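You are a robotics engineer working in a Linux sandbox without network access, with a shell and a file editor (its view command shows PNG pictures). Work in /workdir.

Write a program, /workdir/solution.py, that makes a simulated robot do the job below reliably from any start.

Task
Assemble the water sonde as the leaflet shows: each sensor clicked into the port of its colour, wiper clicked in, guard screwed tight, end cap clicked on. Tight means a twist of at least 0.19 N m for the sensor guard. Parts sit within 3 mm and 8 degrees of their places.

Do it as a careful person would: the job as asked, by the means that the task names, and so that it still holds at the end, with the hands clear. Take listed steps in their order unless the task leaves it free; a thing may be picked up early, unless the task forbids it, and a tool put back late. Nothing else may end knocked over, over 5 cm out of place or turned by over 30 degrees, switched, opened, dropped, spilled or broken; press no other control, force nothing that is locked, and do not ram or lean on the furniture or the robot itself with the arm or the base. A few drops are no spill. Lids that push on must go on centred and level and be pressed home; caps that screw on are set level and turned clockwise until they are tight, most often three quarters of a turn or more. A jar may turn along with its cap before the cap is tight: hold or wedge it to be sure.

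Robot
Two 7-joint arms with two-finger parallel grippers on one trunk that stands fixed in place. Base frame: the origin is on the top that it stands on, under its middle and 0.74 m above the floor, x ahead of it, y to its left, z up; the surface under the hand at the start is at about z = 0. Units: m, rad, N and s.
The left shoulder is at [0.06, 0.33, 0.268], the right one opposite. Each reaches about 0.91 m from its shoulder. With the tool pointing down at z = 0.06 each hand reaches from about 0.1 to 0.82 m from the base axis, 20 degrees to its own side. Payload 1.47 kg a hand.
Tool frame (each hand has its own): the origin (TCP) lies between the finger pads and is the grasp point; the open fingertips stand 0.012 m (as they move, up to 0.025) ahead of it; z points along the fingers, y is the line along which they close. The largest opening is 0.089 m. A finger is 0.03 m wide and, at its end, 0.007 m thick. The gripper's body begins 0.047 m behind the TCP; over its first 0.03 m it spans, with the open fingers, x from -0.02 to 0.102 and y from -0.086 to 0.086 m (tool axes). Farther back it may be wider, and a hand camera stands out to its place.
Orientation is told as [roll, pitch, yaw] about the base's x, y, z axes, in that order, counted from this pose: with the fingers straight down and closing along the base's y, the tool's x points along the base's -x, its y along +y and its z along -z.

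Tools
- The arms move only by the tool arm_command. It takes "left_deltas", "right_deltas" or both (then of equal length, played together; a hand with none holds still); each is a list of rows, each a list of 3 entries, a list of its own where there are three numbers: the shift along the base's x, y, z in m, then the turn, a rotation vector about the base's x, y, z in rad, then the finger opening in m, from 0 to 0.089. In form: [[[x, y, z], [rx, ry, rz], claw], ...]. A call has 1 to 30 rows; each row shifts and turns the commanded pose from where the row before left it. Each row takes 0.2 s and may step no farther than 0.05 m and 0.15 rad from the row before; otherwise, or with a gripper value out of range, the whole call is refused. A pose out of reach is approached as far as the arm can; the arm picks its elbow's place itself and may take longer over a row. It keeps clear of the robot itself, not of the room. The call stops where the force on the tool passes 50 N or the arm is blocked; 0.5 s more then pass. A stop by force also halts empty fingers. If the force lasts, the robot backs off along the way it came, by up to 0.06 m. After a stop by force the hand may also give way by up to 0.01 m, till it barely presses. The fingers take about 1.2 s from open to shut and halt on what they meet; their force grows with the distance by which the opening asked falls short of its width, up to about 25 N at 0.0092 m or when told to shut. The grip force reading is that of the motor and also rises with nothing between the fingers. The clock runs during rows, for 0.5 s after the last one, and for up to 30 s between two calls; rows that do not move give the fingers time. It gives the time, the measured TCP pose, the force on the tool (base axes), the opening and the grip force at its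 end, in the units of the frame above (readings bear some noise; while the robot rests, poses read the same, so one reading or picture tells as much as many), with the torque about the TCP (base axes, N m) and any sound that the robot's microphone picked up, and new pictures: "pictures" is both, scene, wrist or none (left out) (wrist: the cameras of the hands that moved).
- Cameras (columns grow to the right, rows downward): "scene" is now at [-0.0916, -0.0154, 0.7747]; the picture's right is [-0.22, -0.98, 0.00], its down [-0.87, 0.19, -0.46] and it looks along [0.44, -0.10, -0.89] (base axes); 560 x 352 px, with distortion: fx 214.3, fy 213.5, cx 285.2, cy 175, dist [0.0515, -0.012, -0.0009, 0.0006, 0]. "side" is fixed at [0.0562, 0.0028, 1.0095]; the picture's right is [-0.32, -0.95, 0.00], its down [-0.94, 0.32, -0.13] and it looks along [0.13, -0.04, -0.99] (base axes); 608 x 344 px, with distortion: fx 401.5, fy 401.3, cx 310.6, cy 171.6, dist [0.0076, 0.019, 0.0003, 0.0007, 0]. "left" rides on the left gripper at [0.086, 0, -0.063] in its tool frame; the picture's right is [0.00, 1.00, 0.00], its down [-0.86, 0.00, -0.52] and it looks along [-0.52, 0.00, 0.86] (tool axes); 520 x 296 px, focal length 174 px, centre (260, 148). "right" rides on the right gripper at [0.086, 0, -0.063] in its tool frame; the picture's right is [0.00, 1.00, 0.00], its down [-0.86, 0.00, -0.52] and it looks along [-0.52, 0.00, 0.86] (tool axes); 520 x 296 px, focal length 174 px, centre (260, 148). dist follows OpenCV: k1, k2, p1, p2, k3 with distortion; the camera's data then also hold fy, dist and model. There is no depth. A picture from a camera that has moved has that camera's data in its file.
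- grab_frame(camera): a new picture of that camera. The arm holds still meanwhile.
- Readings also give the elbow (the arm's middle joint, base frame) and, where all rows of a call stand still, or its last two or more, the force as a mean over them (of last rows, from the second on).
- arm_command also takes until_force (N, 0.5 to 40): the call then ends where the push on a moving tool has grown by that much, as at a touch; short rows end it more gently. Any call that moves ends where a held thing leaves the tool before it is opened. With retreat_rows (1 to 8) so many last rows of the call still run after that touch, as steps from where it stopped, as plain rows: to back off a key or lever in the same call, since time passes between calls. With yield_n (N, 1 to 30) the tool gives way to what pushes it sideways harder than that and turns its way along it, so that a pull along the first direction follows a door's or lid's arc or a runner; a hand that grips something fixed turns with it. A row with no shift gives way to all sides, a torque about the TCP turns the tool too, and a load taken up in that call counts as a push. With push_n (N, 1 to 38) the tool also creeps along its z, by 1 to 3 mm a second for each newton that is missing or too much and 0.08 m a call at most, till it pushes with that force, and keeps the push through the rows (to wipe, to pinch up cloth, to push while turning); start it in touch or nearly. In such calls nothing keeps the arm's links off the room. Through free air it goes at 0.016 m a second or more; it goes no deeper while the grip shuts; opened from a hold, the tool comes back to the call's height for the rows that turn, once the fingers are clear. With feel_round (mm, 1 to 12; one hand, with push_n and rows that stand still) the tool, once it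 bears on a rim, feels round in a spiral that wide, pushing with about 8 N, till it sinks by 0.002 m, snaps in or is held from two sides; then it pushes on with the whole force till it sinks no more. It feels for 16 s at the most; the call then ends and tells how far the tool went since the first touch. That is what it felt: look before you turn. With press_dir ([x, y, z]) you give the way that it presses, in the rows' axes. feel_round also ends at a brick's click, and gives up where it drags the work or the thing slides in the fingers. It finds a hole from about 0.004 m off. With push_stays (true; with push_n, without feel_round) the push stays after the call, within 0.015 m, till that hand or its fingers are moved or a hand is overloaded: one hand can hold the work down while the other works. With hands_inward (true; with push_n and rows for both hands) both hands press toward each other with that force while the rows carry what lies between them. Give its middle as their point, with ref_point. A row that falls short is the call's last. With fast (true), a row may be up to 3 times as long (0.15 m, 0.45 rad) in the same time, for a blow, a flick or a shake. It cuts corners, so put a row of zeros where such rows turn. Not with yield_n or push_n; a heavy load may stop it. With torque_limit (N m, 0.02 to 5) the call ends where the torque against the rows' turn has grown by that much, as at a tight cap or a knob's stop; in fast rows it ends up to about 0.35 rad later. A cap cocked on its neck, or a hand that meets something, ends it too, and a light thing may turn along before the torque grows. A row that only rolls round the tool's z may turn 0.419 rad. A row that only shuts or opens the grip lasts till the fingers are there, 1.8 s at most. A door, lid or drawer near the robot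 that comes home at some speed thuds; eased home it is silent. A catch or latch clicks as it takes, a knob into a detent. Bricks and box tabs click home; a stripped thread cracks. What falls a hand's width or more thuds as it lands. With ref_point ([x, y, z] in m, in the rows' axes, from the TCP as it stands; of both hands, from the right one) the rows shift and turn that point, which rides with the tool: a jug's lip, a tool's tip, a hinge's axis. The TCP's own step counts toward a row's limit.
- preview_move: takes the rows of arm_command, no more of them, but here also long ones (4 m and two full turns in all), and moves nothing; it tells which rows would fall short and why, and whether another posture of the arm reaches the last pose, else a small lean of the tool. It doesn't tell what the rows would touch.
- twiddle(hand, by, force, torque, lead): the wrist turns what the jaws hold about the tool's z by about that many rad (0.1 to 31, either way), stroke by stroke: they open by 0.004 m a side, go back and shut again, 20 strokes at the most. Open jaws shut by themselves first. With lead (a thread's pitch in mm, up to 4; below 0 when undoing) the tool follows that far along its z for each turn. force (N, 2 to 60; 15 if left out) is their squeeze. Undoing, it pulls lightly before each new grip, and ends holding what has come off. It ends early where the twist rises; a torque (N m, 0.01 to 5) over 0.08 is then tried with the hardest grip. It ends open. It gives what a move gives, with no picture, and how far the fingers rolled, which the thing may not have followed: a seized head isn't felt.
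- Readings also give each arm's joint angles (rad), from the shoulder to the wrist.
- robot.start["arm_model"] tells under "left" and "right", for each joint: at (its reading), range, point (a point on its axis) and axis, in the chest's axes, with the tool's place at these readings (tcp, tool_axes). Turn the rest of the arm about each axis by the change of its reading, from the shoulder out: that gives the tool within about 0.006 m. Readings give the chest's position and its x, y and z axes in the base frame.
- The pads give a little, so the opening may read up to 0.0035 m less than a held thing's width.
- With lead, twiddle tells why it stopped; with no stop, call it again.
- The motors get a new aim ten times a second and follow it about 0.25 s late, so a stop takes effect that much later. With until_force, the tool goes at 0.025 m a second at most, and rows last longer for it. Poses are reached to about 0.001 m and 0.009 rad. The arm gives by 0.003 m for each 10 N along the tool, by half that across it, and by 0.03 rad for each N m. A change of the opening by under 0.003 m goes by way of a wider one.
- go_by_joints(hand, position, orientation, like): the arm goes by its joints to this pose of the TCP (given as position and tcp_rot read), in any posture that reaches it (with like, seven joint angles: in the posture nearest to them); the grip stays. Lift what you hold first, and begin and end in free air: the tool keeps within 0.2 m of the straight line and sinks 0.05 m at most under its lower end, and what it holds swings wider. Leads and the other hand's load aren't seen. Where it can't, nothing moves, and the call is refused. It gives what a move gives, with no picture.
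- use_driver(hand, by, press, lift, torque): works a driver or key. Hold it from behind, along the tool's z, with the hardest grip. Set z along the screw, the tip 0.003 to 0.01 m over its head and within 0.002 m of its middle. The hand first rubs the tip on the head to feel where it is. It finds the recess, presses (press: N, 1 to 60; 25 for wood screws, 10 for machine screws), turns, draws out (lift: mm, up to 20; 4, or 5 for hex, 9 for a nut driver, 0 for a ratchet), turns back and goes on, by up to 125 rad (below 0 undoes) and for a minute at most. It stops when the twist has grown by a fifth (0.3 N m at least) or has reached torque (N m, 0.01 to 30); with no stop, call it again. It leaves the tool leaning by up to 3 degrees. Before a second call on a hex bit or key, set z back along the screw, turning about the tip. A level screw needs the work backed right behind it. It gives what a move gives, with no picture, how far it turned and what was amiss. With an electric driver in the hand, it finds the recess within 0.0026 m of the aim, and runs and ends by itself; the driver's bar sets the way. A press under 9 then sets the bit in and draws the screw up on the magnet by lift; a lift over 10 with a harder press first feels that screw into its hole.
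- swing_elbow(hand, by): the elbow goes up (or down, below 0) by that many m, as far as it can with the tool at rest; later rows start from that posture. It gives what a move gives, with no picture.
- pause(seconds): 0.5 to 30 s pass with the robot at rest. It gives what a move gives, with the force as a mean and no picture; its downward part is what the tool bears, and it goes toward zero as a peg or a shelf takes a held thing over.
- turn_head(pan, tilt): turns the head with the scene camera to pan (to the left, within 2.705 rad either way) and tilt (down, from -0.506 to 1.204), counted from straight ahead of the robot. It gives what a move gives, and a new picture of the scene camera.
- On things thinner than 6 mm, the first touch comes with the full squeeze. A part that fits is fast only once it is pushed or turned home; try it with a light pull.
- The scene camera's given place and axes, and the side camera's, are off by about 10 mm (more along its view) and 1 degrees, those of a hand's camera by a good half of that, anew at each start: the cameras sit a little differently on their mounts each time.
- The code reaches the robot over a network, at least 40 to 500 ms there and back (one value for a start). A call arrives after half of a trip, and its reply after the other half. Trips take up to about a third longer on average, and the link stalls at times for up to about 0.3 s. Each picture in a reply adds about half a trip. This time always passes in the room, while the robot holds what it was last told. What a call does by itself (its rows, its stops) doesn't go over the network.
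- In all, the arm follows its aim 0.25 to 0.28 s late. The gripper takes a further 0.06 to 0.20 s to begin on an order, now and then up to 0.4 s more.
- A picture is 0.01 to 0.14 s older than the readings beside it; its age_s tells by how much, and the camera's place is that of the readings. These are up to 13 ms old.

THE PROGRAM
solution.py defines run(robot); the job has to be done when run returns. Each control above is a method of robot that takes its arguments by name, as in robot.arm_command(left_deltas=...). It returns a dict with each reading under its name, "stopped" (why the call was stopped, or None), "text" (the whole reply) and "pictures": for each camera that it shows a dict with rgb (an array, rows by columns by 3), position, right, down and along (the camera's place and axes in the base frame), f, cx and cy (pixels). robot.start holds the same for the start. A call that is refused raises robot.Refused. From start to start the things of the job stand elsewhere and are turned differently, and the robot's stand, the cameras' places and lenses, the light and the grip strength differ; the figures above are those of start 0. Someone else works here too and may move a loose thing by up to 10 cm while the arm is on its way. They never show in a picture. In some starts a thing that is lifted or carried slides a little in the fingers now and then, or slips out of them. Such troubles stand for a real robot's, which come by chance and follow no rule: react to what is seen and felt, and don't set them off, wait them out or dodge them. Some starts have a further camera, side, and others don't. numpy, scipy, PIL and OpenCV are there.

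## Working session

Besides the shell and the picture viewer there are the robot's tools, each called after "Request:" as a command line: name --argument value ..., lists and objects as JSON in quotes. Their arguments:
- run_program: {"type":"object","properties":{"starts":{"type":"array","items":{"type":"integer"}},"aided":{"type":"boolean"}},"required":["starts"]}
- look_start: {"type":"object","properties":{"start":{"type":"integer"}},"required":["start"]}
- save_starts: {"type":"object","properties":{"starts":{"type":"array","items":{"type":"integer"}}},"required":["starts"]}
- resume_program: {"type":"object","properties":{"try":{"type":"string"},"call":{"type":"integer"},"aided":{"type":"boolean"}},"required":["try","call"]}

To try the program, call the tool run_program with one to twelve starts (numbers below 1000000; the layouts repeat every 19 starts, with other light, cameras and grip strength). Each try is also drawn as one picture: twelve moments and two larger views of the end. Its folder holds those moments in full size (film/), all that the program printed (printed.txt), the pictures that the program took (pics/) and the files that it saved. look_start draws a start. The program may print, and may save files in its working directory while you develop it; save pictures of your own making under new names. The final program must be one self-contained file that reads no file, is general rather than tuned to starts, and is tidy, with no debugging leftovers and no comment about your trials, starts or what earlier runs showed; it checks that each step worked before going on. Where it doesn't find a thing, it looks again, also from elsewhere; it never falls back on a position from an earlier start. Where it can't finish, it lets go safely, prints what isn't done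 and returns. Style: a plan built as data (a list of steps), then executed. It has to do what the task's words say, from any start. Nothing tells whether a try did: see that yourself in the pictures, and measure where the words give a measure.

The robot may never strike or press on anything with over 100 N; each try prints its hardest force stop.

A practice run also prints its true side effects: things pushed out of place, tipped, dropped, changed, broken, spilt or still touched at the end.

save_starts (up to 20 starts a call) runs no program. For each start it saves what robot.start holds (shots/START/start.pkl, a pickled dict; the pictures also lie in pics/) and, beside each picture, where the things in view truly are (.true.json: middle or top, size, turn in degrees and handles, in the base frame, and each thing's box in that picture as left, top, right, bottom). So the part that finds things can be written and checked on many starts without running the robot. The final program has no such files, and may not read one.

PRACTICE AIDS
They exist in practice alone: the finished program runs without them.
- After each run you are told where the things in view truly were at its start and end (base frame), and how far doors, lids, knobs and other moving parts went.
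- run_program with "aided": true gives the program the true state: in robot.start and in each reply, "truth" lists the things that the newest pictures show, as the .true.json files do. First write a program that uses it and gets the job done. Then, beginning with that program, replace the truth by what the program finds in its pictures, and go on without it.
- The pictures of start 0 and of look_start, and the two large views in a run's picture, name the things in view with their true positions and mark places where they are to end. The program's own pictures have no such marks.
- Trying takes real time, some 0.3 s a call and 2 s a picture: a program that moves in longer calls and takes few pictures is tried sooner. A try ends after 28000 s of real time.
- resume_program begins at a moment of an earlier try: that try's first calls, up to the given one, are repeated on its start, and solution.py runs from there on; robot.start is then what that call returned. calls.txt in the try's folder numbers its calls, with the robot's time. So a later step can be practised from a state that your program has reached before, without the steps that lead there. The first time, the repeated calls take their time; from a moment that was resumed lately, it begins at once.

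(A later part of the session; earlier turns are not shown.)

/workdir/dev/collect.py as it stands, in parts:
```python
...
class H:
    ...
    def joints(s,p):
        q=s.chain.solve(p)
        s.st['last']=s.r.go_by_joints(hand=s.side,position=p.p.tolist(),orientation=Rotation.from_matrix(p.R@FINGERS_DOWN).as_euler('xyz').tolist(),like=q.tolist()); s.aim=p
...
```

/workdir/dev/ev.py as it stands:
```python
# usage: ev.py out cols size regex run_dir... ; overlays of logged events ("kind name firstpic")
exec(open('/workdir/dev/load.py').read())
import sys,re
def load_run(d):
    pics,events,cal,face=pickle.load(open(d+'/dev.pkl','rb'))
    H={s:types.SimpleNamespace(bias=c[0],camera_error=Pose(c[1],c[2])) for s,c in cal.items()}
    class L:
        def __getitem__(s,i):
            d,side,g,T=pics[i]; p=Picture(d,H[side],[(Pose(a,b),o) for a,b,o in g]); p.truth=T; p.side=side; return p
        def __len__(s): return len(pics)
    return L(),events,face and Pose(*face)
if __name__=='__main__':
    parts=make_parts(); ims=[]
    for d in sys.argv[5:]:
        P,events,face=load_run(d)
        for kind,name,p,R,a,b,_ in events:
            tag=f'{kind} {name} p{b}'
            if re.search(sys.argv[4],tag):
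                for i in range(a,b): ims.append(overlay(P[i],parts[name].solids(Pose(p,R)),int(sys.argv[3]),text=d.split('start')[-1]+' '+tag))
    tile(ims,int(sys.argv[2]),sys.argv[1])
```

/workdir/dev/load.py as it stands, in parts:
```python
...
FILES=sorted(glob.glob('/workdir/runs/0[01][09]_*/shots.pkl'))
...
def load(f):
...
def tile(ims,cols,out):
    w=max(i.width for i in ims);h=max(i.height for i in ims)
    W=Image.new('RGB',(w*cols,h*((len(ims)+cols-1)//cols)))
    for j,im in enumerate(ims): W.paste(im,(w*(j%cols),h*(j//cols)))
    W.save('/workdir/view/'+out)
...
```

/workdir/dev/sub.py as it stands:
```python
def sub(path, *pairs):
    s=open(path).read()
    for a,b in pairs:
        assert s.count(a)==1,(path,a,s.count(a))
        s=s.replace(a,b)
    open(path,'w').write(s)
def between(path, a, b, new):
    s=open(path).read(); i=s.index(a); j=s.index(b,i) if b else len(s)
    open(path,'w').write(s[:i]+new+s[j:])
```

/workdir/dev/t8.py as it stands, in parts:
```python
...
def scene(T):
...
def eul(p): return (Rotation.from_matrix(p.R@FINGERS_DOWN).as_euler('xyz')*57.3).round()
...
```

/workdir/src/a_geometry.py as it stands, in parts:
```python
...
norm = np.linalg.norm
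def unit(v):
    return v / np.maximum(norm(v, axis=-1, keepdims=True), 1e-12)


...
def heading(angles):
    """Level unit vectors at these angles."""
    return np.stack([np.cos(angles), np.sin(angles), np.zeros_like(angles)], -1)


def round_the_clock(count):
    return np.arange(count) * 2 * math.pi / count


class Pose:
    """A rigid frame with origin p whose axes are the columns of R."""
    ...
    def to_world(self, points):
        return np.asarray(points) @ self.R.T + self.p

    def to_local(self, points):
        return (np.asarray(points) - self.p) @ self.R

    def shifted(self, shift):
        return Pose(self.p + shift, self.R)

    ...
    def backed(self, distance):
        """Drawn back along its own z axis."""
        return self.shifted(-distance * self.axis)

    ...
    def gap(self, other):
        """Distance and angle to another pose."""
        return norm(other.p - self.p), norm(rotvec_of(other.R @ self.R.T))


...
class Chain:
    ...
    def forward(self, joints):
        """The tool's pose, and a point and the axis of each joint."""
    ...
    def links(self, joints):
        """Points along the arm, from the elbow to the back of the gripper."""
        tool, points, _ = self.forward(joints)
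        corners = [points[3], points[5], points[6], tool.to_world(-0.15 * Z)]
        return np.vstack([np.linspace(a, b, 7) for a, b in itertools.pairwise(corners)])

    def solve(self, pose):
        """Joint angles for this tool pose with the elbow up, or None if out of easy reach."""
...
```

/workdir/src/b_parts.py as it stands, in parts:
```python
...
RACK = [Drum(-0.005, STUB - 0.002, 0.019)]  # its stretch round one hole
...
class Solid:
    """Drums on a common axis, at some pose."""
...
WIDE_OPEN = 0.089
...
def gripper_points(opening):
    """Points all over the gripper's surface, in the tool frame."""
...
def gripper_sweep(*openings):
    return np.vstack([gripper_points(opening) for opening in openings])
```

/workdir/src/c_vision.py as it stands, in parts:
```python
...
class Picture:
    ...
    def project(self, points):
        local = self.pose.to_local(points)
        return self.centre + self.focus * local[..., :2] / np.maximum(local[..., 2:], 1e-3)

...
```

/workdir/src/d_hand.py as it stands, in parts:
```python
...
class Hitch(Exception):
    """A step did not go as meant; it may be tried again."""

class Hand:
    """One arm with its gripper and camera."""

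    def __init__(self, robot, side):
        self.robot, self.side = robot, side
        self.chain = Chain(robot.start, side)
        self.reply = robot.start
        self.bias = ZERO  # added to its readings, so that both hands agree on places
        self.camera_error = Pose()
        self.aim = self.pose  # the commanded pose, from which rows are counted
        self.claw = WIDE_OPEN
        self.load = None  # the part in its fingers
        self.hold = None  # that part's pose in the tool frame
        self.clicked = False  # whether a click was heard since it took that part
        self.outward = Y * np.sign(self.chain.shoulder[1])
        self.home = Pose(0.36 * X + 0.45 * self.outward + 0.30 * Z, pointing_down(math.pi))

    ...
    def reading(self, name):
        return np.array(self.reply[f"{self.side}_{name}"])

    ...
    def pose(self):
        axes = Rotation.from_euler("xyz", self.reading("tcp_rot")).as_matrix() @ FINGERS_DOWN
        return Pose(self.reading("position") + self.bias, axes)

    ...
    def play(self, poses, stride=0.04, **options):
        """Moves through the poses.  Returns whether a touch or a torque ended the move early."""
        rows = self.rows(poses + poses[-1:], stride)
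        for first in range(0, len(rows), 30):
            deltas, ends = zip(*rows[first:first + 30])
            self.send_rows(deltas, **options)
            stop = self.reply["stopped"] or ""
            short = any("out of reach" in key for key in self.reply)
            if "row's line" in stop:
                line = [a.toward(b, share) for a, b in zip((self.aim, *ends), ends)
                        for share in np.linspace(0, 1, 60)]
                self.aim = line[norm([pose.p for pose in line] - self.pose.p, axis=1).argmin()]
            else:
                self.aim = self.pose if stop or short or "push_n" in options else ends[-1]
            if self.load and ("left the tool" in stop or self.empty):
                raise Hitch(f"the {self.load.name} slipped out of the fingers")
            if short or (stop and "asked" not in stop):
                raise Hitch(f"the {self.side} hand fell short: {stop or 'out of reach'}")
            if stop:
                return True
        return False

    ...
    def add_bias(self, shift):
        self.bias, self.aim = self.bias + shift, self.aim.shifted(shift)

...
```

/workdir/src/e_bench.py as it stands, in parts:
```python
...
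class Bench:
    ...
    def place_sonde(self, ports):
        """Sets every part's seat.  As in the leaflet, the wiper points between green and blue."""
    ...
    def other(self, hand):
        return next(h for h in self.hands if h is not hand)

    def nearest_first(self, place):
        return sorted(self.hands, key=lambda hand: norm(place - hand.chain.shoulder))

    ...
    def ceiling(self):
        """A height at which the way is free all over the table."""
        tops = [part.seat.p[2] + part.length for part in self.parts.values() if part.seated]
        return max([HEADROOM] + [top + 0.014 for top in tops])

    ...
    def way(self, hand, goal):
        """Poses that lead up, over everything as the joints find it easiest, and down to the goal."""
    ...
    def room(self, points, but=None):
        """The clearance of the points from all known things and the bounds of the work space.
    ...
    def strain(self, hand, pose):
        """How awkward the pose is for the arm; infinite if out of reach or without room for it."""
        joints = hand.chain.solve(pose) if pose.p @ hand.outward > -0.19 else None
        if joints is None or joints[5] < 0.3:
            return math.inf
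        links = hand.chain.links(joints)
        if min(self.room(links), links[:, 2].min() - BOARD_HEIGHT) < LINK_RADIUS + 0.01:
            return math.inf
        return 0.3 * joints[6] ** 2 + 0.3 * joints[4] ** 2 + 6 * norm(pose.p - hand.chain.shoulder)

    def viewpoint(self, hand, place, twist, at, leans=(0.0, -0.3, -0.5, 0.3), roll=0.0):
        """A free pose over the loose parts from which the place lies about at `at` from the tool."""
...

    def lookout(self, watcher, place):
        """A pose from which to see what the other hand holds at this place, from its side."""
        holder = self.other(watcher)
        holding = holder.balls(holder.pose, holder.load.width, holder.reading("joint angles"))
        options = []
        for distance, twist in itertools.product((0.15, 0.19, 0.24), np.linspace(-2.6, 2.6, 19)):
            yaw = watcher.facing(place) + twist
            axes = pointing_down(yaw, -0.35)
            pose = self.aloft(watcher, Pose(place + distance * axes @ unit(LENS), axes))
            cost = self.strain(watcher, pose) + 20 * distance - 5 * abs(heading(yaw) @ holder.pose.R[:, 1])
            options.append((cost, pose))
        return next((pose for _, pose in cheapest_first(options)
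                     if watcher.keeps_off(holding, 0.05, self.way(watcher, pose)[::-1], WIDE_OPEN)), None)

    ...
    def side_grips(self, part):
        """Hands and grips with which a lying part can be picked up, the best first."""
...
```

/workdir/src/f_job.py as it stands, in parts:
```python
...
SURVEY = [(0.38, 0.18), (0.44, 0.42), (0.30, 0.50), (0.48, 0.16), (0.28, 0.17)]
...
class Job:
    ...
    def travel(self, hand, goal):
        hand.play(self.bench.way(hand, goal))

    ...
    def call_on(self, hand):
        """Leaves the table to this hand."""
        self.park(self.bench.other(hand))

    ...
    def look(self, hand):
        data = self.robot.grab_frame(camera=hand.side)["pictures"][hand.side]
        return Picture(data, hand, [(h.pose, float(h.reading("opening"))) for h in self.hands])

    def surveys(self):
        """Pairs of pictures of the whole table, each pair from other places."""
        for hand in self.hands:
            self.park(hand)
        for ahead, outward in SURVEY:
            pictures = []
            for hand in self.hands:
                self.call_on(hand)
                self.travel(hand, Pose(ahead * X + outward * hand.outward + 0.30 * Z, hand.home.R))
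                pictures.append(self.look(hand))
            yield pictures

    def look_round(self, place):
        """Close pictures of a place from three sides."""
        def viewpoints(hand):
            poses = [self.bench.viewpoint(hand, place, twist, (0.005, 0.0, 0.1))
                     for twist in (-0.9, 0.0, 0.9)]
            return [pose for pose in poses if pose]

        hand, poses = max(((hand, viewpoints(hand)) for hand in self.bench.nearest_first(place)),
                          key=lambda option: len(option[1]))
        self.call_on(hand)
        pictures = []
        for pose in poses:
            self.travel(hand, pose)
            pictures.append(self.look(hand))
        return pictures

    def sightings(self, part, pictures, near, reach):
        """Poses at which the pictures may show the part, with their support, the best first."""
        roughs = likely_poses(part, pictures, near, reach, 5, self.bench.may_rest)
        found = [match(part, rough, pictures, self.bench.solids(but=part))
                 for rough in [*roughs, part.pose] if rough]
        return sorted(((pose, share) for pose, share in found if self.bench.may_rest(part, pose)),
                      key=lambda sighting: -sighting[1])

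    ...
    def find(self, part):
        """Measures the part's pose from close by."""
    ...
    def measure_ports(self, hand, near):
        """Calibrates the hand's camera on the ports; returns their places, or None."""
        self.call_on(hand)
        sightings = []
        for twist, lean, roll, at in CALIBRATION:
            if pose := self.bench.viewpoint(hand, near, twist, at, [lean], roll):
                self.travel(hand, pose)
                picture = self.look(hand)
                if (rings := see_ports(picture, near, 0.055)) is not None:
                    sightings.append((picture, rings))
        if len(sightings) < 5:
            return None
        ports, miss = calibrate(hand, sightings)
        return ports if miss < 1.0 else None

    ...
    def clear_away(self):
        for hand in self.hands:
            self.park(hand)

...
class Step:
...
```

```bash
cd /workdir; ls runs/020_start15 runs/020_start15/film | head -40; grep -h "grasp.*open 0.05" runs/01[5-9]*/dev.log runs/020*/dev.log | grep "tilt 9\|tilt 8" | cut -c1-200; grep -l "guard slipped" runs/*/dev.log
```

```text
runs/020_start15:
calls.txt
dev.log
dev.pkl
film
film.png
pics
printed.txt
solution.py

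runs/020_start15/film:
00_0s.png
01_58s.png
02_126s.png
03_226s.png
04_361s.png
05_573s.png
06_899s.png
07_1113s.png
08_1370s.png
09_1688s.png
10_2081s.png
11_2557s.png
 820.5 c358 p109   grasp right rot [  0.  -30.3 175.1] q [ 0.1 -0.3  0.7  3.   0.7  1.   0.2] open 0.0589 foot [ 51.7   0.  -23.6] at [ 137. -183.   28.] tilt 90.0 | err [-0.3 -0.  -0.5] T90 Y85.0
 929.3 c396 p118   grasp left rot [  0.3 -42.8  -0.1] q [ 0.3 -0.   0.4  2.8 -2.   0.5 -0.5] open 0.0592 foot [-68.8  -0.   78.1] at [411. 125.  40.] tilt 89.1 | err [-0.8  0.  -0.4] T90 Y90.0
 676.5 c280 p88   grasp right rot [ -0.9 -30.4 175.7] q [ 0.1 -0.3  0.6  3.   0.7  1.   0.2] open 0.059 foot [ 50.4   0.  -24.6] at [ 137. -183.   28.] tilt 90.1 | err [ 0.3  0.8 -0.7] T90 Y85.0
 852.5 c341 p104   grasp right rot [  -0.4    0.1 -174.9] q [ 0.  -0.2  0.1  2.9  0.1  0.5 -0. ] open 0.0551 foot [59.4  0.   6.3] at [ 344. -296.   40.] tilt 90.0 | err [0.2 0.3 0.5] T90 Y95.0
1073.6 c430 p129   grasp right rot [  -0.5    0.  -178.4] q [ 0.3  0.  -0.2  2.7  0.   0.5  0.1] open 0.0553 foot [58.9  0.   6. ] at [ 412. -286.   38.] tilt 90.0 | err [ 0.1  0.9 -0.6] T90 Y92.0
1163.8 c466 p138   grasp right rot [  -0.1    0.1 -178.4] q [ 0.3  0.  -0.2  2.7  0.   0.5  0.1] open 0.0551 foot [58.8  0.   6.2] at [ 412. -286.   39.] tilt 89.9 | err [0.3 0.4 0.1] T90 Y92.0
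1253.3 c502 p147   grasp right rot [  -0.5    0.1 -178.1] q [ 0.3  0.  -0.2  2.7  0.   0.5  0.1] open 0.0551 foot [58.9 -0.   6. ] at [ 413. -284.   39.] tilt 90.0 | err [-0.5  0.7  0.5] T90 Y92.0
1348.5 c540 p156   grasp right rot [   0.     0.2 -178.7] q [-0.2  0.   0.4  2.7 -0.   0.5  0.1] open 0.0559 foot [58.6  0.   6.2] at [ 413. -287.   39.] tilt 90.1 | err [0.4 0.3 0.1] T90 Y91.0
1438.5 c576 p165   grasp right rot [   0.     0.1 -179.9] q [-0.2  0.   0.3  2.7 -0.   0.5  0.1] open 0.056 foot [58.7  0.   5.7] at [ 413. -287.   39.] tilt 90.0 | err [-0.2  1.2 -0.2] T90 Y90.0
1503.0 c606 p175   grasp right rot [ -0.1   0.  179.2] q [-0.2  0.1  0.3  2.6 -0.   0.5  0.1] open 0.0583 foot [58.6 -0.   5.5] at [ 430. -300.   39.] tilt 90.1 | err [0.2 0.1 0.5] T90 Y89.0
1593.0 c642 p184   grasp right rot [   0.     0.1 -179.7] q [-0.2  0.   0.3  2.7  0.   0.5  0.1] open 0.0582 foot [58.9  0.   6.7] at [ 412. -285.   39.] tilt 90.0 | err [ 0.6  0.1 -0.3] T90 Y90.0
1684.0 c678 p193   grasp right rot [   0.     0.1 -179.8] q [-0.2  0.   0.3  2.7 -0.   0.5  0.1] open 0.0585 foot [59.4 -0.   5.6] at [ 412. -285.   39.] tilt 90.1 | err [0.2 0.3 0. ] T90 Y90.0
1774.7 c714 p202   grasp right rot [   0.1    0.  -179.7] q [-0.2 -0.   0.3  2.7 -0.   0.5  0.1] open 0.0583 foot [59.2 -0.   6.3] at [ 412. -285.   39.] tilt 90.0 | err [0.7 0.3 0.2] T90 Y90.0
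1868.5 c751 p211   grasp right rot [   0.2    0.  -179.3] q [-0.2  0.   0.3  2.7 -0.   0.5  0.1] open 0.0583 foot [59.3  0.   6.5] at [ 412. -285.   39.] tilt 90.0 | err [0.4 0.7 0.1] T90 Y91.0
1959.3 c787 p220   grasp right rot [   0.2    0.2 -179.5] q [-0.1  0.   0.2  2.7 -0.   0.5  0.1] open 0.0584 foot [59.5 -0.   6. ] at [ 413. -285.   39.] tilt 90.0 | err [0.7 0.2 0.3] T90 Y90.0
2050.3 c823 p229   grasp right rot [   0.1    0.3 -178.9] q [-0.1 -0.   0.2  2.7 -0.   0.5  0.1] open 0.0565 foot [58.7  0.   6.6] at [ 412. -287.   40.] tilt 90.0 | err [-0.1 -0.  -0.5] T90 Y91.0
2152.2 c865 p241   grasp right rot [  0.4   0.5 178.7] q [-0.3 -0.1 -0.1  2.8 -0.   0.4 -0.3] open 0.0569 foot [59.1  0.   6.6] at [ 361. -446.   29.] tilt 90.1 | err [ 0.8 -0.1 -1.1] T90 Y89.0
2244.6 c901 p250   grasp right rot [   0.2    0.2 -178.5] q [-0.1  0.   0.2  2.7 -0.   0.5  0.1] open 0.0565 foot [58.5  0.   6. ] at [ 413. -284.   39.] tilt 90.0 | err [ 0.6 -0.2 -0.6] T90 Y91.0
 612.0 c280 p88   grasp right rot [ -0.3 -31.1 175.8] q [ 0.1 -0.3  0.7  3.   0.7  1.   0.2] open 0.0588 foot [ 50.9   0.  -24.3] at [ 137. -183.   28.] tilt 90.0 | err [ 0.1 -1.1 -0.6] T90 Y85.0
 710.0 c318 p97   grasp left rot [ -0.3 -43.7   0.4] q [ 0.3 -0.   0.4  2.8 -2.   0.5 -0.5] open 0.0584 foot [-68.5  -0.   79.6] at [412. 125.  39.] tilt 90.0 | err [0.1 0.4 0.2] T90 Y90.0
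 714.0 c292 p94   grasp right rot [ -0.8 -31.6 176. ] q [ 0.1 -0.3  0.6  3.   0.7  1.   0.2] open 0.059 foot [ 49.5   0.  -25.1] F [-0.2 -0.4  0.4] at [ 137. -183.   29.] tilt 90.0 | err [ 0.3  0.6 -0
 645.2 c293 p94   grasp right rot [ 0.3 -0.3 88.3] q [-0.6 -0.2 -0.   2.9 -0.   0.4  1. ] open 0.0589 foot [-56.5   0.    2.7] F [ 0.9 -0.2  0.2] at [ 282. -495.   29.] tilt 90.0 | err [-0.1  0.6 -0.2
 835.5 c346 p111   grasp right rot [  0.4 -45.9 -29.5] q [-0.3 -0.7  1.6  2.9 -0.2  0.4 -1.2] open 0.0551 foot [ 51.2  -0.  -27.8] F [-1.4  2.5  4.6] at [ 302. -151.   39.] tilt 90.0 | err [-0.3  1.3 
 945.3 c385 p123   grasp right rot [ -0.1 -31.4 115. ] q [-0.6 -0.2 -0.4  2.9  0.   1.   0.2] open 0.056 foot [ 50.2  -0.  -25.8] F [ 0.   0.  -0.2] at [ 163. -439.   29.] tilt 90.0 | err [ 0.8 -0.  -
runs/014_start3/dev.log
runs/016_start9/dev.log
runs/018_start307/dev.log
runs/020_start11/dev.log
runs/020_start15/dev.log
runs/020_start5/dev.log
```

```bash
cd /workdir; cat dev/pv.py; python dev/pv.py a 2 1.5 runs/020_start15 107 111
```

```text
# usage: pv.py out cols scale run_dir i j k ; raw pictures of a run
import sys; _n=__name__; __name__='x'; exec(open('/workdir/dev/ev.py').read())
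P,_,_=load_run(sys.argv[4]); s=float(sys.argv[3]); ims=[]
for i in sys.argv[5:]:
    p=P[int(i)]; rgb=p.rgb.copy(); e=cv2.dilate(p.open_view,np.ones((3,3)))-p.open_view; rgb[e>0]=rgb[e>0]*0.5+(0,0,127)
    im=Image.fromarray((255*np.clip(rgb/255,0,1)**0.8).astype(np.uint8)).rotate(180).resize((int(520*s),int(296*s)),Image.LANCZOS); ImageDraw.Draw(im).text((8,8),i,fill=(255,0,0)); ims.append(im)
tile(ims,int(sys.argv[2]),sys.argv[1])Traceback (most recent call last):
    format = EXTENSION[ext]
             ~~~~~~~~~^^^^^
KeyError: ''

The above exception was the direct cause of the following exception:

Traceback (most recent call last):
  File "/workdir/dev/pv.py", line 7, in <module>
    tile(ims,int(sys.argv[2]),sys.argv[1])
    ~~~~^^^^^^^^^^^^^^^^^^^^^^^^^^^^^^^^^^
  File "<string>", line 21, in tile
ValueError: unknown file extension: 
```

```bash
cd /workdir; python dev/pv.py a.png 2 1.5 runs/020_start15 106 110 119 122; ls view | head
```

```text
a.png
b.png
c.png
scenes0.png
scenes1.png
```

View /workdir/view/a.png

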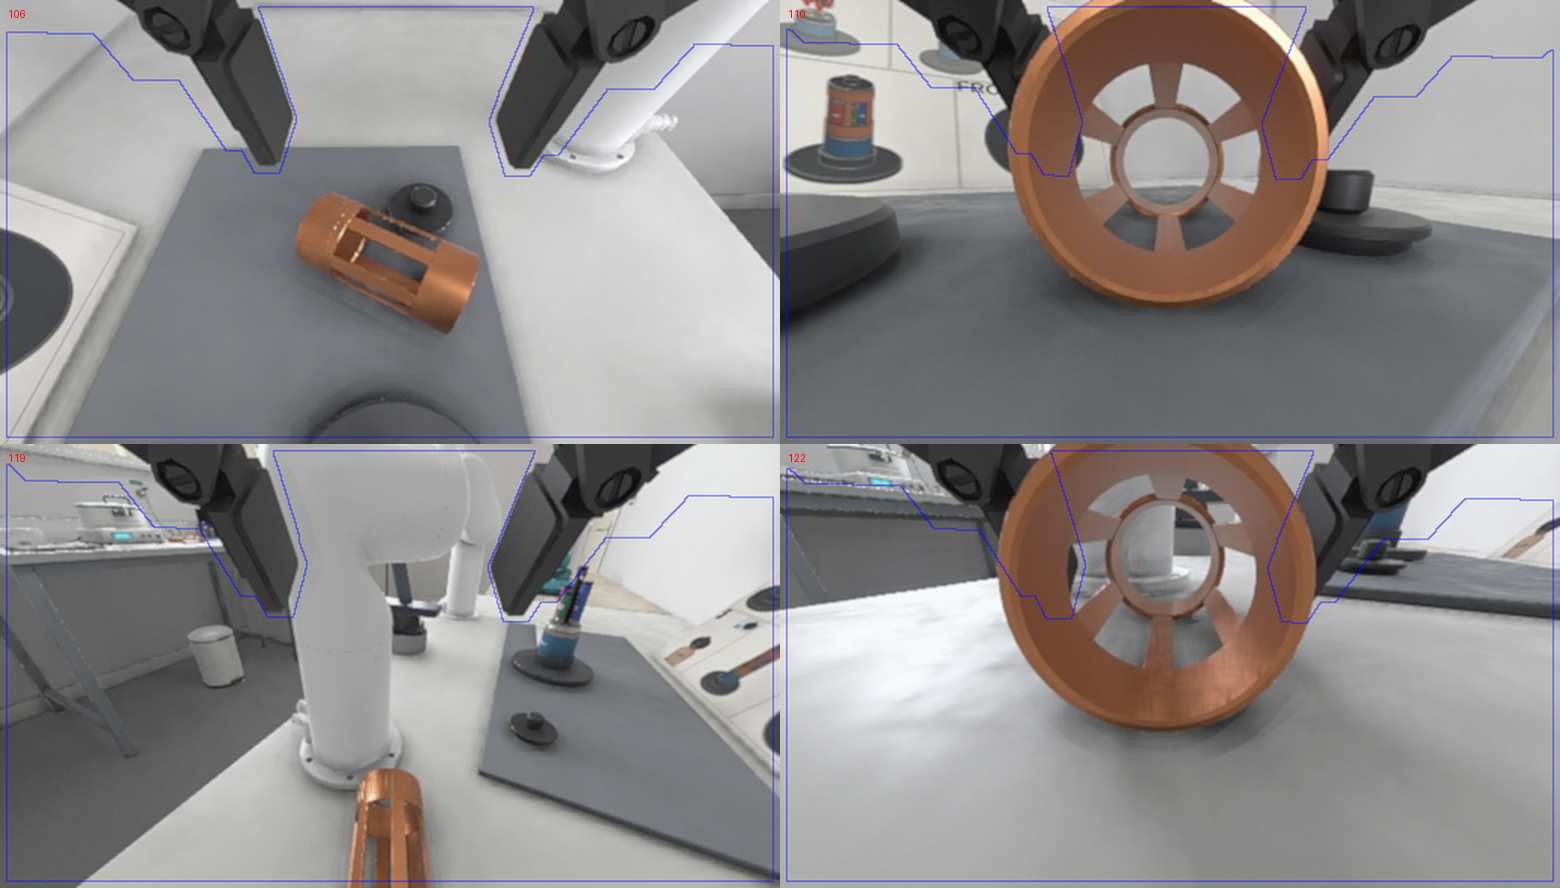

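```bash
cd /workdir; cat > dev/t23.py <<'E'
import sys; __name__='x'; exec(open('/workdir/dev/t8.py').read())
T=pickle.load(open(FILES[1],'rb'))[0]['scene']['truth']
T['sonde body']['centre']=[.252,.055,0]; T['sensor guard']['centre']=[.097,-.094,0.03];T['sensor guard']['tilt']=90; T['end cap']['centre']=[.4,-0.15,0.024]
job=scene(T); b=job.bench
for h in job.hands: h.aim=h.home
for p in list(b.parts.values())[:5]: p.pose=p.seat; p.seated=True
place=np.array([.097,-.094,.03])
for h in job.hands:
    o=b.other(h); _,pts,_=o.chain.forward(o.chain.solve(o.home)); print(pts.round(3).tolist())
    arm=np.vstack([np.linspace(pts[1],pts[3],7),o.chain.links(o.chain.solve(o.home))])
    for tw in(-.9,0,.9):
        v=b.viewpoint(h,place,tw,(0.005,0,0.1))
        if v: print(h.side,tw,v.p.round(3),eul(v),h.chain.solve(v).round(1),cdist(h.chain.links(h.chain.solve(v)),arm).min().round(3),cdist(v.to_world(gripper_points(WIDE_OPEN)),arm).min().round(3), min(cdist(h.chain.links(h.chain.solve(w)),arm).min() for w in b.way(h,v)).round(3))
E
OMP_NUM_THREADS=1 python dev/t23.py; cat dev/load.py | head -20; cat dev/sub.py dev/build.sh
```

```text
[[0.06, -0.33, 0.268], [0.06, -0.33, 0.268], [-0.079, -0.275, 0.52], [-0.037, -0.291, 0.547], [0.289, -0.422, 0.547], [0.289, -0.422, 0.547], [0.36, -0.45, 0.45]]
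left 0.9 [ 0.13 -0.12  0.16] [  0. -29. 147.] [1.3 0.3 0.  1.8 0.3 1.4 0.6] 0.22 0.137 0.22
[[0.06, 0.33, 0.268], [0.06, 0.33, 0.268], [-0.079, 0.274, 0.52], [-0.037, 0.291, 0.547], [0.289, 0.422, 0.547], [0.289, 0.422, 0.547], [0.36, 0.45, 0.45]]
import pickle,glob,time,os,types
from PIL import Image, ImageDraw
for _f in sorted(glob.glob('/workdir/src/*.py')): exec(compile(open(_f).read(),_f,'exec'))
np.set_printoptions(precision=2,suppress=True,linewidth=200)
FILES=sorted(glob.glob('/workdir/runs/0[01][09]_*/shots.pkl'))
def tool_of(st,side): return Pose(st[side+'_position'],Rotation.from_euler('xyz',st[side+'_tcp_rot']).as_matrix()@FINGERS_DOWN)
def load(f):
    S,_=pickle.load(open(f,'rb'))
    body=np.array([*S['scene']['truth']['sonde body']['centre'][:2],0.108])
    cams={s:types.SimpleNamespace(bias=ZERO,camera_error=Pose()) for s in('left','right')}; P={}
    for n,d in S.items():
        if d['cam']!='scene':
            P[n]=Picture(d,cams[d['cam']],[(tool_of(d['state'],s),d['state'][s+'_opening']) for s in cams]); P[n].raw=d
    out=pickle.load(open(f.replace('shots','cal'),'rb'))
    for s in cams: cams[s].camera_error=Pose(*out[s][:2]); cams[s].ports=out[s][2]; cams[s].bias=body-out[s][2].mean(0)
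    return P,cams,body
def tile(ims,cols,out):
    w=max(i.width for i in ims);h=max(i.height for i in ims)
    W=Image.new('RGB',(w*cols,h*((len(ims)+cols-1)//cols)))
    for j,im in enumerate(ims): W.paste(im,(w*(j%cols),h*(j//cols)))
def sub(path, *pairs):
    s=open(path).read()
    for a,b in pairs:
        assert s.count(a)==1,(path,a,s.count(a))
        s=s.replace(a,b)
    open(path,'w').write(s)
def between(path, a, b, new):
    s=open(path).read(); i=s.index(a); j=s.index(b,i) if b else len(s)
    open(path,'w').write(s[:i]+new+s[j:])
#!/bin/sh
cd /workdir; cat src/*.py "$@" > solution.py; python -m py_compile solution.py; wc -l solution.py
```

```bash
cd /workdir; cat > /tmp/e.py <<'E'
exec(open('dev/sub.py').read())
between('src/f_job.py','    def look_round(self, place):','    def sightings(','''    def look_round(self, place):
        """Close pictures of a place from several sides."""
        hand, poses = self.bench.viewpoints(place)
        return [self.look_from(hand, pose) for pose in poses]

''')
between('src/f_job.py','    def surveys(self):','    def look_round(','''    def look_from(self, hand, pose):
        """A picture from this pose, or from as near to it as the arm gets."""
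        self.call_on(hand)
        with contextlib.suppress(OutOfReach):
            self.travel(hand, pose)
        return self.look(hand)

    def surveys(self):
        """Pairs of pictures of the whole table, each pair from other places."""
        self.clear_away()
        for ahead, outward in SURVEY:
            yield [self.look_from(hand, Pose(ahead * X + outward * hand.outward + 0.3 * Z, hand.home.R))
                   for hand in self.hands]

''')
sub('src/f_job.py',('''        self.call_on(hand)
        sightings = []
''','''        sightings = []
'''),('''                self.travel(hand, pose)
                picture = self.look(hand)
''','''                picture = self.look_from(hand, pose)
'''))
sub('src/e_bench.py',('''    def lookout(self''','''    def viewpoints(self, place):
        """A hand and poses from which it sees the place, from farther off if it is hard to reach."""
        def round_about(hand, aim):
            poses = [self.viewpoint(hand, aim, twist, (0.005, 0.0, 0.1)) for twist in (-0.9, 0, 0.9)]
            return hand, [pose for pose in poses if pose]

        inward = unit((0.4 * X - place) * (X + Y))
        for offset in np.arange(0.0, 0.3, 0.04):
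            options = (round_about(hand, place + offset * inward) for hand in self.nearest_first(place))
            hand, poses = max(options, key=lambda option: len(option[1]))
            if len(poses) > 1:
                break
        return hand, poses

    def lookout(self'''),
('''        return 0.3 * joints[6] ** 2 + 0.3 * joints[4] ** 2 + 6 * norm(pose.p - hand.chain.shoulder)
''','''        setbacks = sum(norm((pose.p - missed.p)[:2]) < 0.02 and pose.gap(missed)[1] < 0.4
                       for missed in hand.missed)
        twisted = joints[4] ** 2 + joints[6] ** 2
        return 0.3 * twisted + 6 * norm(pose.p - hand.chain.shoulder) + 4 * setbacks
'''))
sub('src/d_hand.py',('''class Hand:
''','''class OutOfReach(Hitch):
    """An arm could not take the pose that it was asked for."""


class Hand:
'''),('''        self.outward = Y''','''        self.missed = []  # poses that it set out for in vain
        self.outward = Y'''),
('''                raise Hitch(f"the {self.side} hand fell short: {stop or 'out of reach'}")
''','''                self.missed.append(poses[-1])
                kind = Hitch if stop else OutOfReach
                raise kind(f"the {self.side} hand fell short: {stop or 'out of reach'}")
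'''))
E
python /tmp/e.py; grep -h "STOP\|out of reach\|would" runs/01[4-9]*/dev.log runs/02*/dev.log | sed 's/^ *[0-9.]* c[0-9]* p[0-9]* *//; s/[0-9.]\+/N/g' | sort | uniq -c | sort -rn | cut -c1-250
```

```text
      6 left h row N (row N: the arm would meet the other arm; short by N m and N rad)
      6 STOP stopped in row N (left hand): it sank and bears again, or is held from two sides; the commanded pose is now the measured one
      6 HITCH the left hand fell short: out of reach
      5 STOP stopped in row N (right hand): it sank and bears again, or is held from two sides; the commanded pose is now the measured one
      3 STOP stopped in row N (right hand): the held thing left the tool; the commanded pose is now the measured one
      2 STOP stopped in row N (left hand): the held thing left the tool; the commanded pose is now the measured one
```

```bash
cd /workdir; cat > dev/mkresume.py <<'E'
# usage: mkresume.py run_dir first_step_regex ; writes dev/resume_gen.py (to be placed after dev/hook.py)
import sys,pickle,numpy as np
pics,events,cal,face=pickle.load(open(sys.argv[1]+'/dev.pkl','rb'))
L=lambda a:np.array(a).tolist()
open('/workdir/dev/resume_gen.py','w').write('''

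_CAL=%r; _FACE=%r; _FIRST=%r
_i=next(i for i,s in enumerate(PLAN) if _FIRST in s.words)
_done=' '.join(s.words for s in PLAN[3:_i])
def _restore(job):
    _S['job']=job; b=job.bench
    for h in job.hands:
        bias,p,R=_CAL[h.side]; h.add_bias(np.array(bias)); h.camera_error=Pose(p,R); h.claw=min(WIDE_OPEN,float(h.reading('opening')))
    c=np.array(_FACE); b.place_sonde(c+0.01167*np.array([[-1,-1,0],[-1,1,0],[1,1,0],[1,-1,0]]))
    for n,dy in(('green sensor',.119),('yellow sensor',.157),('wiper',.195),('blue sensor',.233),('red sensor',.271)):
        p=b.parts[n]; p.pose=p.holder=Pose([c[0],c[1]+dy,0.015],b.face.R); b.fixtures.append(Solid(p.holder,RACK))
    for p in b.parts.values():
        if p.name in _done: p.pose=p.seat; p.seated=True
    job.clear_away()
    for n in ('end cap','guard'):
        if not b.parts[n].pose: job.find(b.parts[n])
PLAN=[Step('restore',_restore)]+PLAN[_i:]
'''%({s:[L(x) for x in v] for s,v in cal.items()},L(face[0]),sys.argv[2]))
E
python dev/mkresume.py runs/020_start5 "set the guard"; dev/build.sh dev/hook.py dev/resume_gen.py
```

```text
1781 solution.py
```

Request:
resume_program --try "020_start5" --call 318 --aided true

```text
start 5: the program ran to its end; ended at 1000 s after 90 calls; force stops 0; side effects: none; picture: runs/021_start5/film.png
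truly, at the start (base frame, m): oxygen sensor middle [0.252, 0.238, 0.058], turned -90.0 degrees; turbidity sensor middle [0.252, 0.162, 0.055], turned -90.0 degrees; acidity sensor middle [0.252, 0.276, 0.052], turned -90.0 degrees; salinity sensor middle [0.252, 0.124, 0.049], turned -90.0 degrees; wiper middle [0.252, 0.193, 0.068], turned -90.0 degrees; sensor guard middle [0.274, -0.127, 0.069], turned 149.0 degrees; end cap middle [0.272, -0.283, 0.024], turned 33.0 degrees; sonde leaflet middle [0.577, 0.01, 0.133], turned -89.0 degrees; sonde body middle [0.252, 0.005, 0.059], turned -90.0 degrees; sonde kit board middle [0.307, 0.005, 0.013], turned -90.0 degrees
truly, at the end (base frame, m): oxygen sensor middle [0.264, -0.007, 0.14], turned -90.0 degrees; turbidity sensor middle [0.264, 0.017, 0.137], turned 0.0 degrees; acidity sensor middle [0.24, 0.017, 0.134], turned -110.0 degrees; salinity sensor middle [0.24, -0.007, 0.131], turned -75.0 degrees; wiper middle [0.252, -0.002, 0.15], turned -89.0 degrees; sensor guard middle [0.097, -0.094, 0.03], turned 172.0 degrees; end cap middle [0.272, -0.283, 0.024], turned 33.0 degrees
While trying to set the guard on its thread: the guard lies where no hand can grip it well.
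While trying to set the guard on its thread: the guard lies where no hand can grip it well.
While trying to set the guard on its thread: the guard lies where no hand can grip it well.
While trying to set the guard on its thread: the guard lies where no hand can grip it well.
While trying to set the guard on its thread: the guard lies where no hand can grip it well.
While trying to set the guard on its thread: the guard lies where no hand can grip it well.
While trying to set the guard on its thread: the guard lies where no hand can grip it well.
Not done: set the guard on its thread; screw the guard tight; click the end cap on; take the hands away.
```

```bash
cd /workdir; head -14 runs/021_start5/dev.log | cut -c1-170; python dev/pv.py a.png 2 1.4 runs/021_start5 7 8 9 10; cat > dev/t24.py <<'E'
import sys; __name__='x'; exec(open('/workdir/dev/t23.py').read().split("place=np")[0])
p=b.parts['guard']
for sgn in(1,-1):
  ax=sgn*heading(math.radians(172)); p.pose=Pose([.097,-.094,.03],np.column_stack([np.cross(Z,ax),Z,ax])).backed(p.length/2)
  def cost(hand,part,tool,opening,needed):
    pts=tool.to_world(gripper_sweep(part.width,opening)); j=hand.chain.solve(tool)
    if b.room(pts,but=part)>0 and j is not None:
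        over = tool.shifted(max(0.0, b.ceiling() + part.length - tool.p[2]) * Z); jo=hand.chain.solve(over)
        print(sgn,hand.side,eul(tool),'room %.3f'%b.room(pts,but=part),j.round(1),'links %.3f'%b.room(hand.chain.links(j)),jo is not None and '%.3f %.1f'%(b.room(hand.chain.links(jo)),jo[5]))
    return math.inf
  b.cost=cost; list(b.side_grips(p))
E
OMP_NUM_THREADS=1 python dev/t24.py | head -30
```

```text
 751.2 c7 p2   see end cap 0.86 0.51 0.23 at [ 273. -282.   26.] tilt 1.0 | err [1.2 1.1 1.9] T0 Y33.0
 762.3 c13 p5   see end cap 0.87 0.86 0.40 at [ 273. -283.   25.] tilt 1.9 | err [0.7 0.5 1.3] T0 Y33.0
 762.3 c13 p5   found end cap at [ 273. -282.   25.] tilt 0.0 | err [0.5 0.7 1.4] T0 Y33.0
 778.2 c20 p7   see guard 0.88 0.86 0.67 at [ 92. -93.  30.] tilt 86.0 | err [-4.8  1.  -0.5] T90 Y172.0
 792.9 c26 p10   see guard 0.93 0.93 0.33 at [ 96. -93.  30.] tilt 89.7 | err [-0.8  0.8  0. ] T90 Y172.0
 792.9 c26 p10   found guard at [ 96. -93.  30.] tilt 90.0 | err [-0.8  0.8  0.1] T90 Y172.0
 792.9 c26 p10 set the guard on its thread
 810.2 c32 p13   see guard 0.92 0.92 0.92 at [ 96. -93.  30.] tilt 89.5 | err [-0.8  0.8  0.2] T90 Y172.0
 810.2 c32 p13   found guard at [ 96. -93.  30.] tilt 90.0 | err [-0.8  0.8  0.3] T90 Y172.0
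 810.2 c32 p13 HITCH the guard lies where no hand can grip it well
 824.7 c35 p13 set the guard on its thread
 838.0 c41 p16   see guard 0.93 0.93 0.32 at [ 96. -93.  30.] tilt 89.7 | err [-0.8  0.7 -0.1] T90 Y172.0
 838.0 c41 p16   found guard at [ 96. -93.  30.] tilt 90.0 | err [-0.9  0.6 -0. ] T90 Y172.0
 838.0 c41 p16 HITCH the guard lies where no hand can grip it well
```

View /workdir/view/a.png

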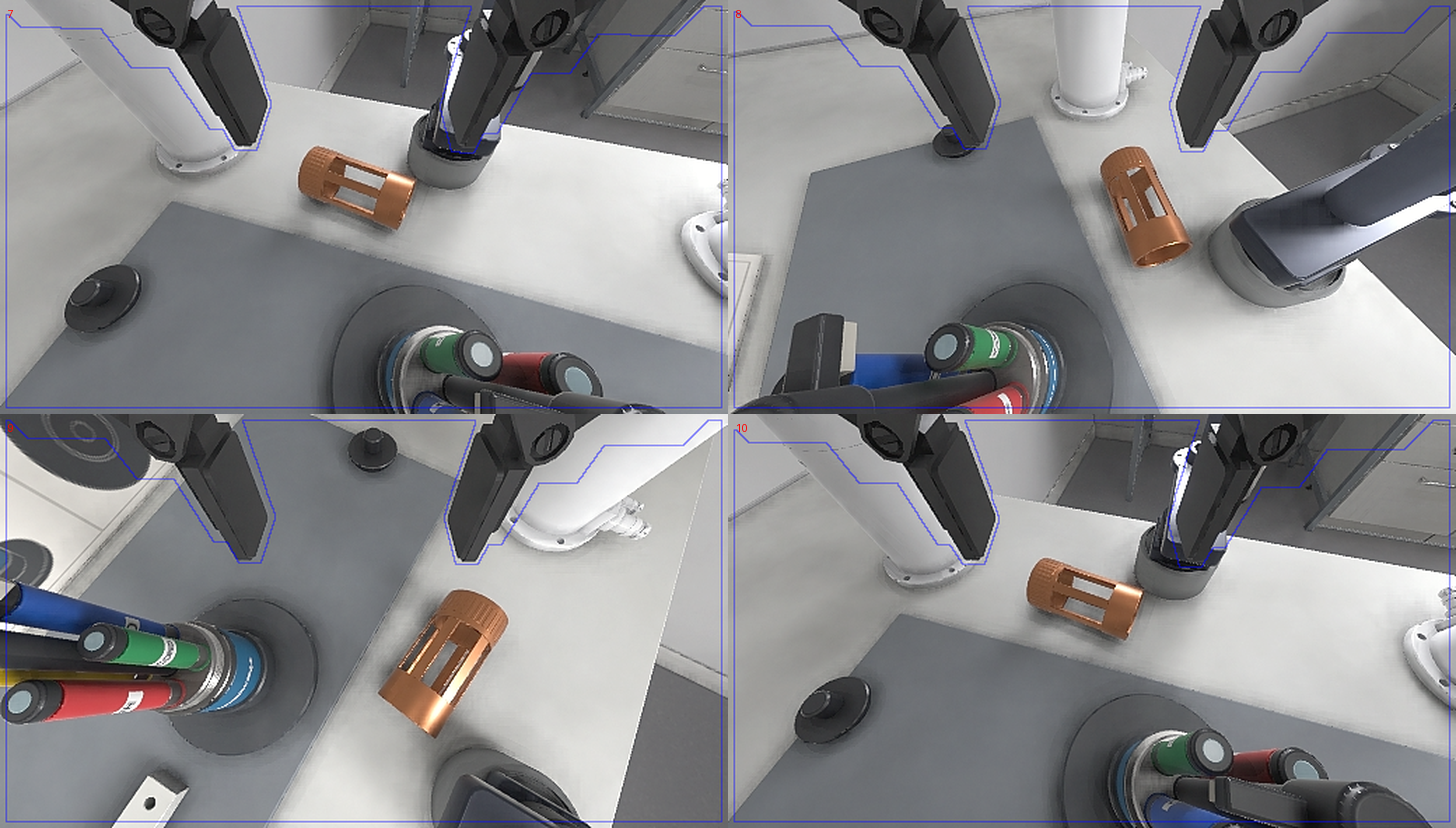

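```bash
cd /workdir; cat > dev/t25.py <<'E'
import sys; __name__='x'; exec(open('/workdir/dev/ev.py').read())
ims=[]
for run,idx in(('runs/021_start5',(7,8)),('runs/020_start15',(119,116))):
  P,_,_=load_run(run)
  for i in idx:
    p=P[i]; s=1.5
    im=Image.fromarray((255*np.clip(p.rgb/255,0,1)**0.8).astype(np.uint8)).resize((780,444),Image.LANCZOS); d=ImageDraw.Draw(im)
    for z,r,c in((0,.105,'red'),(0,.06,'lime'),(.1,.06,'lime'),(.2,.06,'cyan'),(.3,.06,'cyan')):
        pts=heading(round_the_clock(60))*r+z*Z
        for q in p.project(pts[p.pose.to_local(pts)[:,2]>0.01]): d.ellipse([*(q*s-1),*(q*s+1)],fill=c)
    ims.append(im.rotate(180))
tile(ims,2,'a.png')
E
python dev/t25.py
```

```text
(no output)
```

View /workdir/view/a.png

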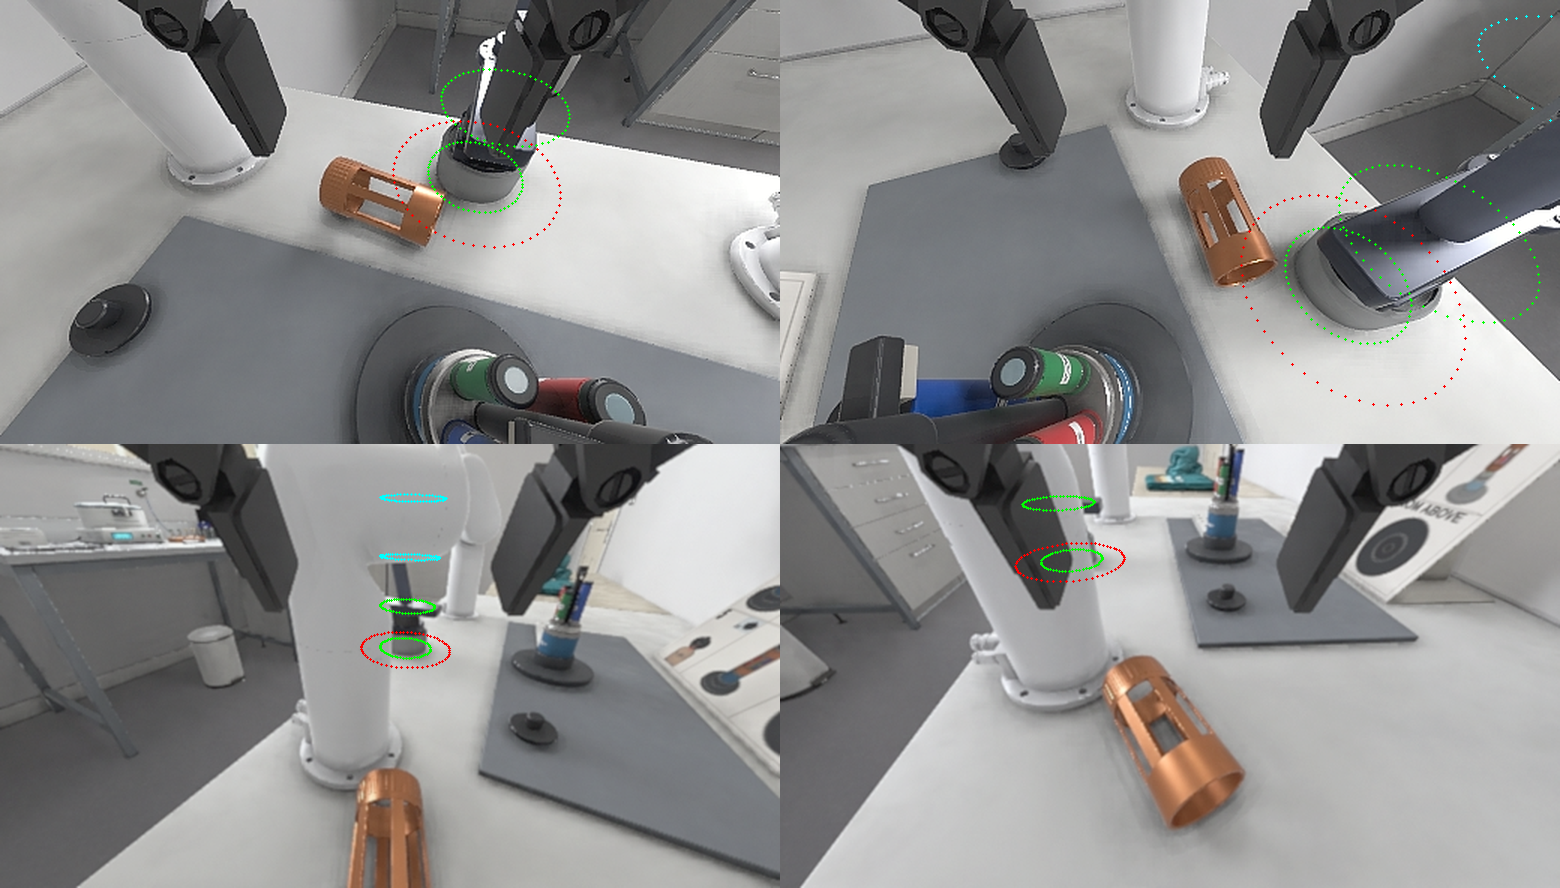

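View /workdir/runs/020_start15/film/06_899s.png

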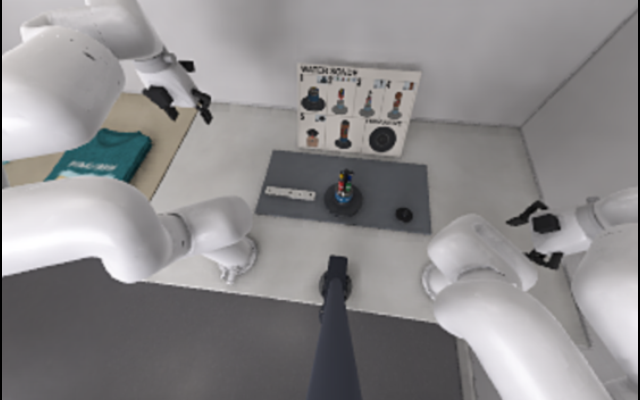

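```bash
cd /workdir; python - <<'E'
import glob,re,numpy as np
for f in sorted(glob.glob('runs/0[12]*/dev.log')):
    if f<'runs/015': continue
    best=None; L=open(f).read().splitlines()
    for i,l in enumerate(L):
        m=re.search(r'ELBOW (\w+) (\[.*\])',l)
        if m:
            e=np.array(eval(m[2])); d=np.hypot(e[0]+0.06,e[1])
            if not best or d<best[0]: best=(d,m[1],e,l[:16],[x[16:70] for x in L[:i] if 'ELBOW' not in x][-1],[x[16:70] for x in L[i:] if 'ELBOW' not in x][0])
    if best and best[0]<0.18: print(f[5:-8],'%.2f'%best[0],*best[1:],sep='|')
E
```

```text
015_start4|0.18|left|[-0.1181  0.1684  0.4429]|1198.8 c582 p148|   grasp right rot [ -18.6  -21.6 -173. ] q [-0.  -0.2|   inspect q0.64/0.57 foot moved [-3.4 -0.   1.7] rot 
018_start304|0.15|right|[-0.0726 -0.1499  0.4628]| 999.3 c458 p122|   see end cap 0.30 0.27 0.20 at [ 307. -408.   19.] t|   see end cap 0.78 0.26 0.14 at [ 190. -386.   24.] t
018_start308|0.09|left|[-0.0436  0.0935  0.4079]| 893.6 c346 p127|   see wiper 0.46 0.40 0.38 at [247. 360.  -2.] tilt 8|   see wiper 0.42 0.30 0.26 at [289. 364.   6.] tilt 8
018_start313|0.18|left|[-0.1111  0.1715  0.4469]| 906.3 c409 p100|   grasp right rot [  16.5  -10.3 -124.6] q [ 0.5 -0.6|   inspect q0.85/0.74 foot moved [-0.8 -0.   1.9] rot 
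018_start322|0.14|left|[-0.0774  0.1433  0.4536]| 375.4 c178 p60 |  found blue sensor at [302. 338.  57.] tilt 0.0 | err|  there blue sensor 0.79
019_start308|0.13|left|[-0.088   0.1266  0.4284]| 944.5 c450 p116|   grasp right rot [ -18.9  -20.1 -173. ] q [-0.  -0.2|   inspect q0.74/0.76 foot moved [-0.6  0.  -0.6] rot 
019_start314|0.17|right|[-0.1188 -0.1632  0.4376]| 801.6 c348 p105|   grasp left rot [ -0.3  -0.2 150.1] q [ 0.4  0.1  0.|   inspect q0.77/0.72 foot moved [-0.8 -0.  -1. ] rot 
020_start11|0.15|right|[-0.1219 -0.1374  0.4054]|1119.9 c480 p120| click the end cap on|   see end cap 0.89 0.88 0.14 at [ 205. -417.   21.] t
020_start15|0.16|right|[-0.0618 -0.1616  0.4794]|2339.6 c944 p302|   see end cap 0.24 0.17 0.13 at [ 478. -288.   15.] t|   see end cap 0.23 0.18 0.01 at [ 237. -289.   21.] t
020_start7|0.17|right|[-0.078  -0.1723  0.4815]|1247.8 c560 p225|   see red sensor 0.38 0.10 0.01 at [ 357. -293.   11.|   see red sensor 0.27 0.04 at [ 342. -296.   49.] til
020_start9|0.11|left|[-0.0721  0.1073  0.4152]| 556.6 c244 p88 |  see yellow sensor 0.00 at [399. 455.  40.] tilt 0.2 |  see yellow sensor 0.00 at [180. 455.  40.] tilt 0.4 
```

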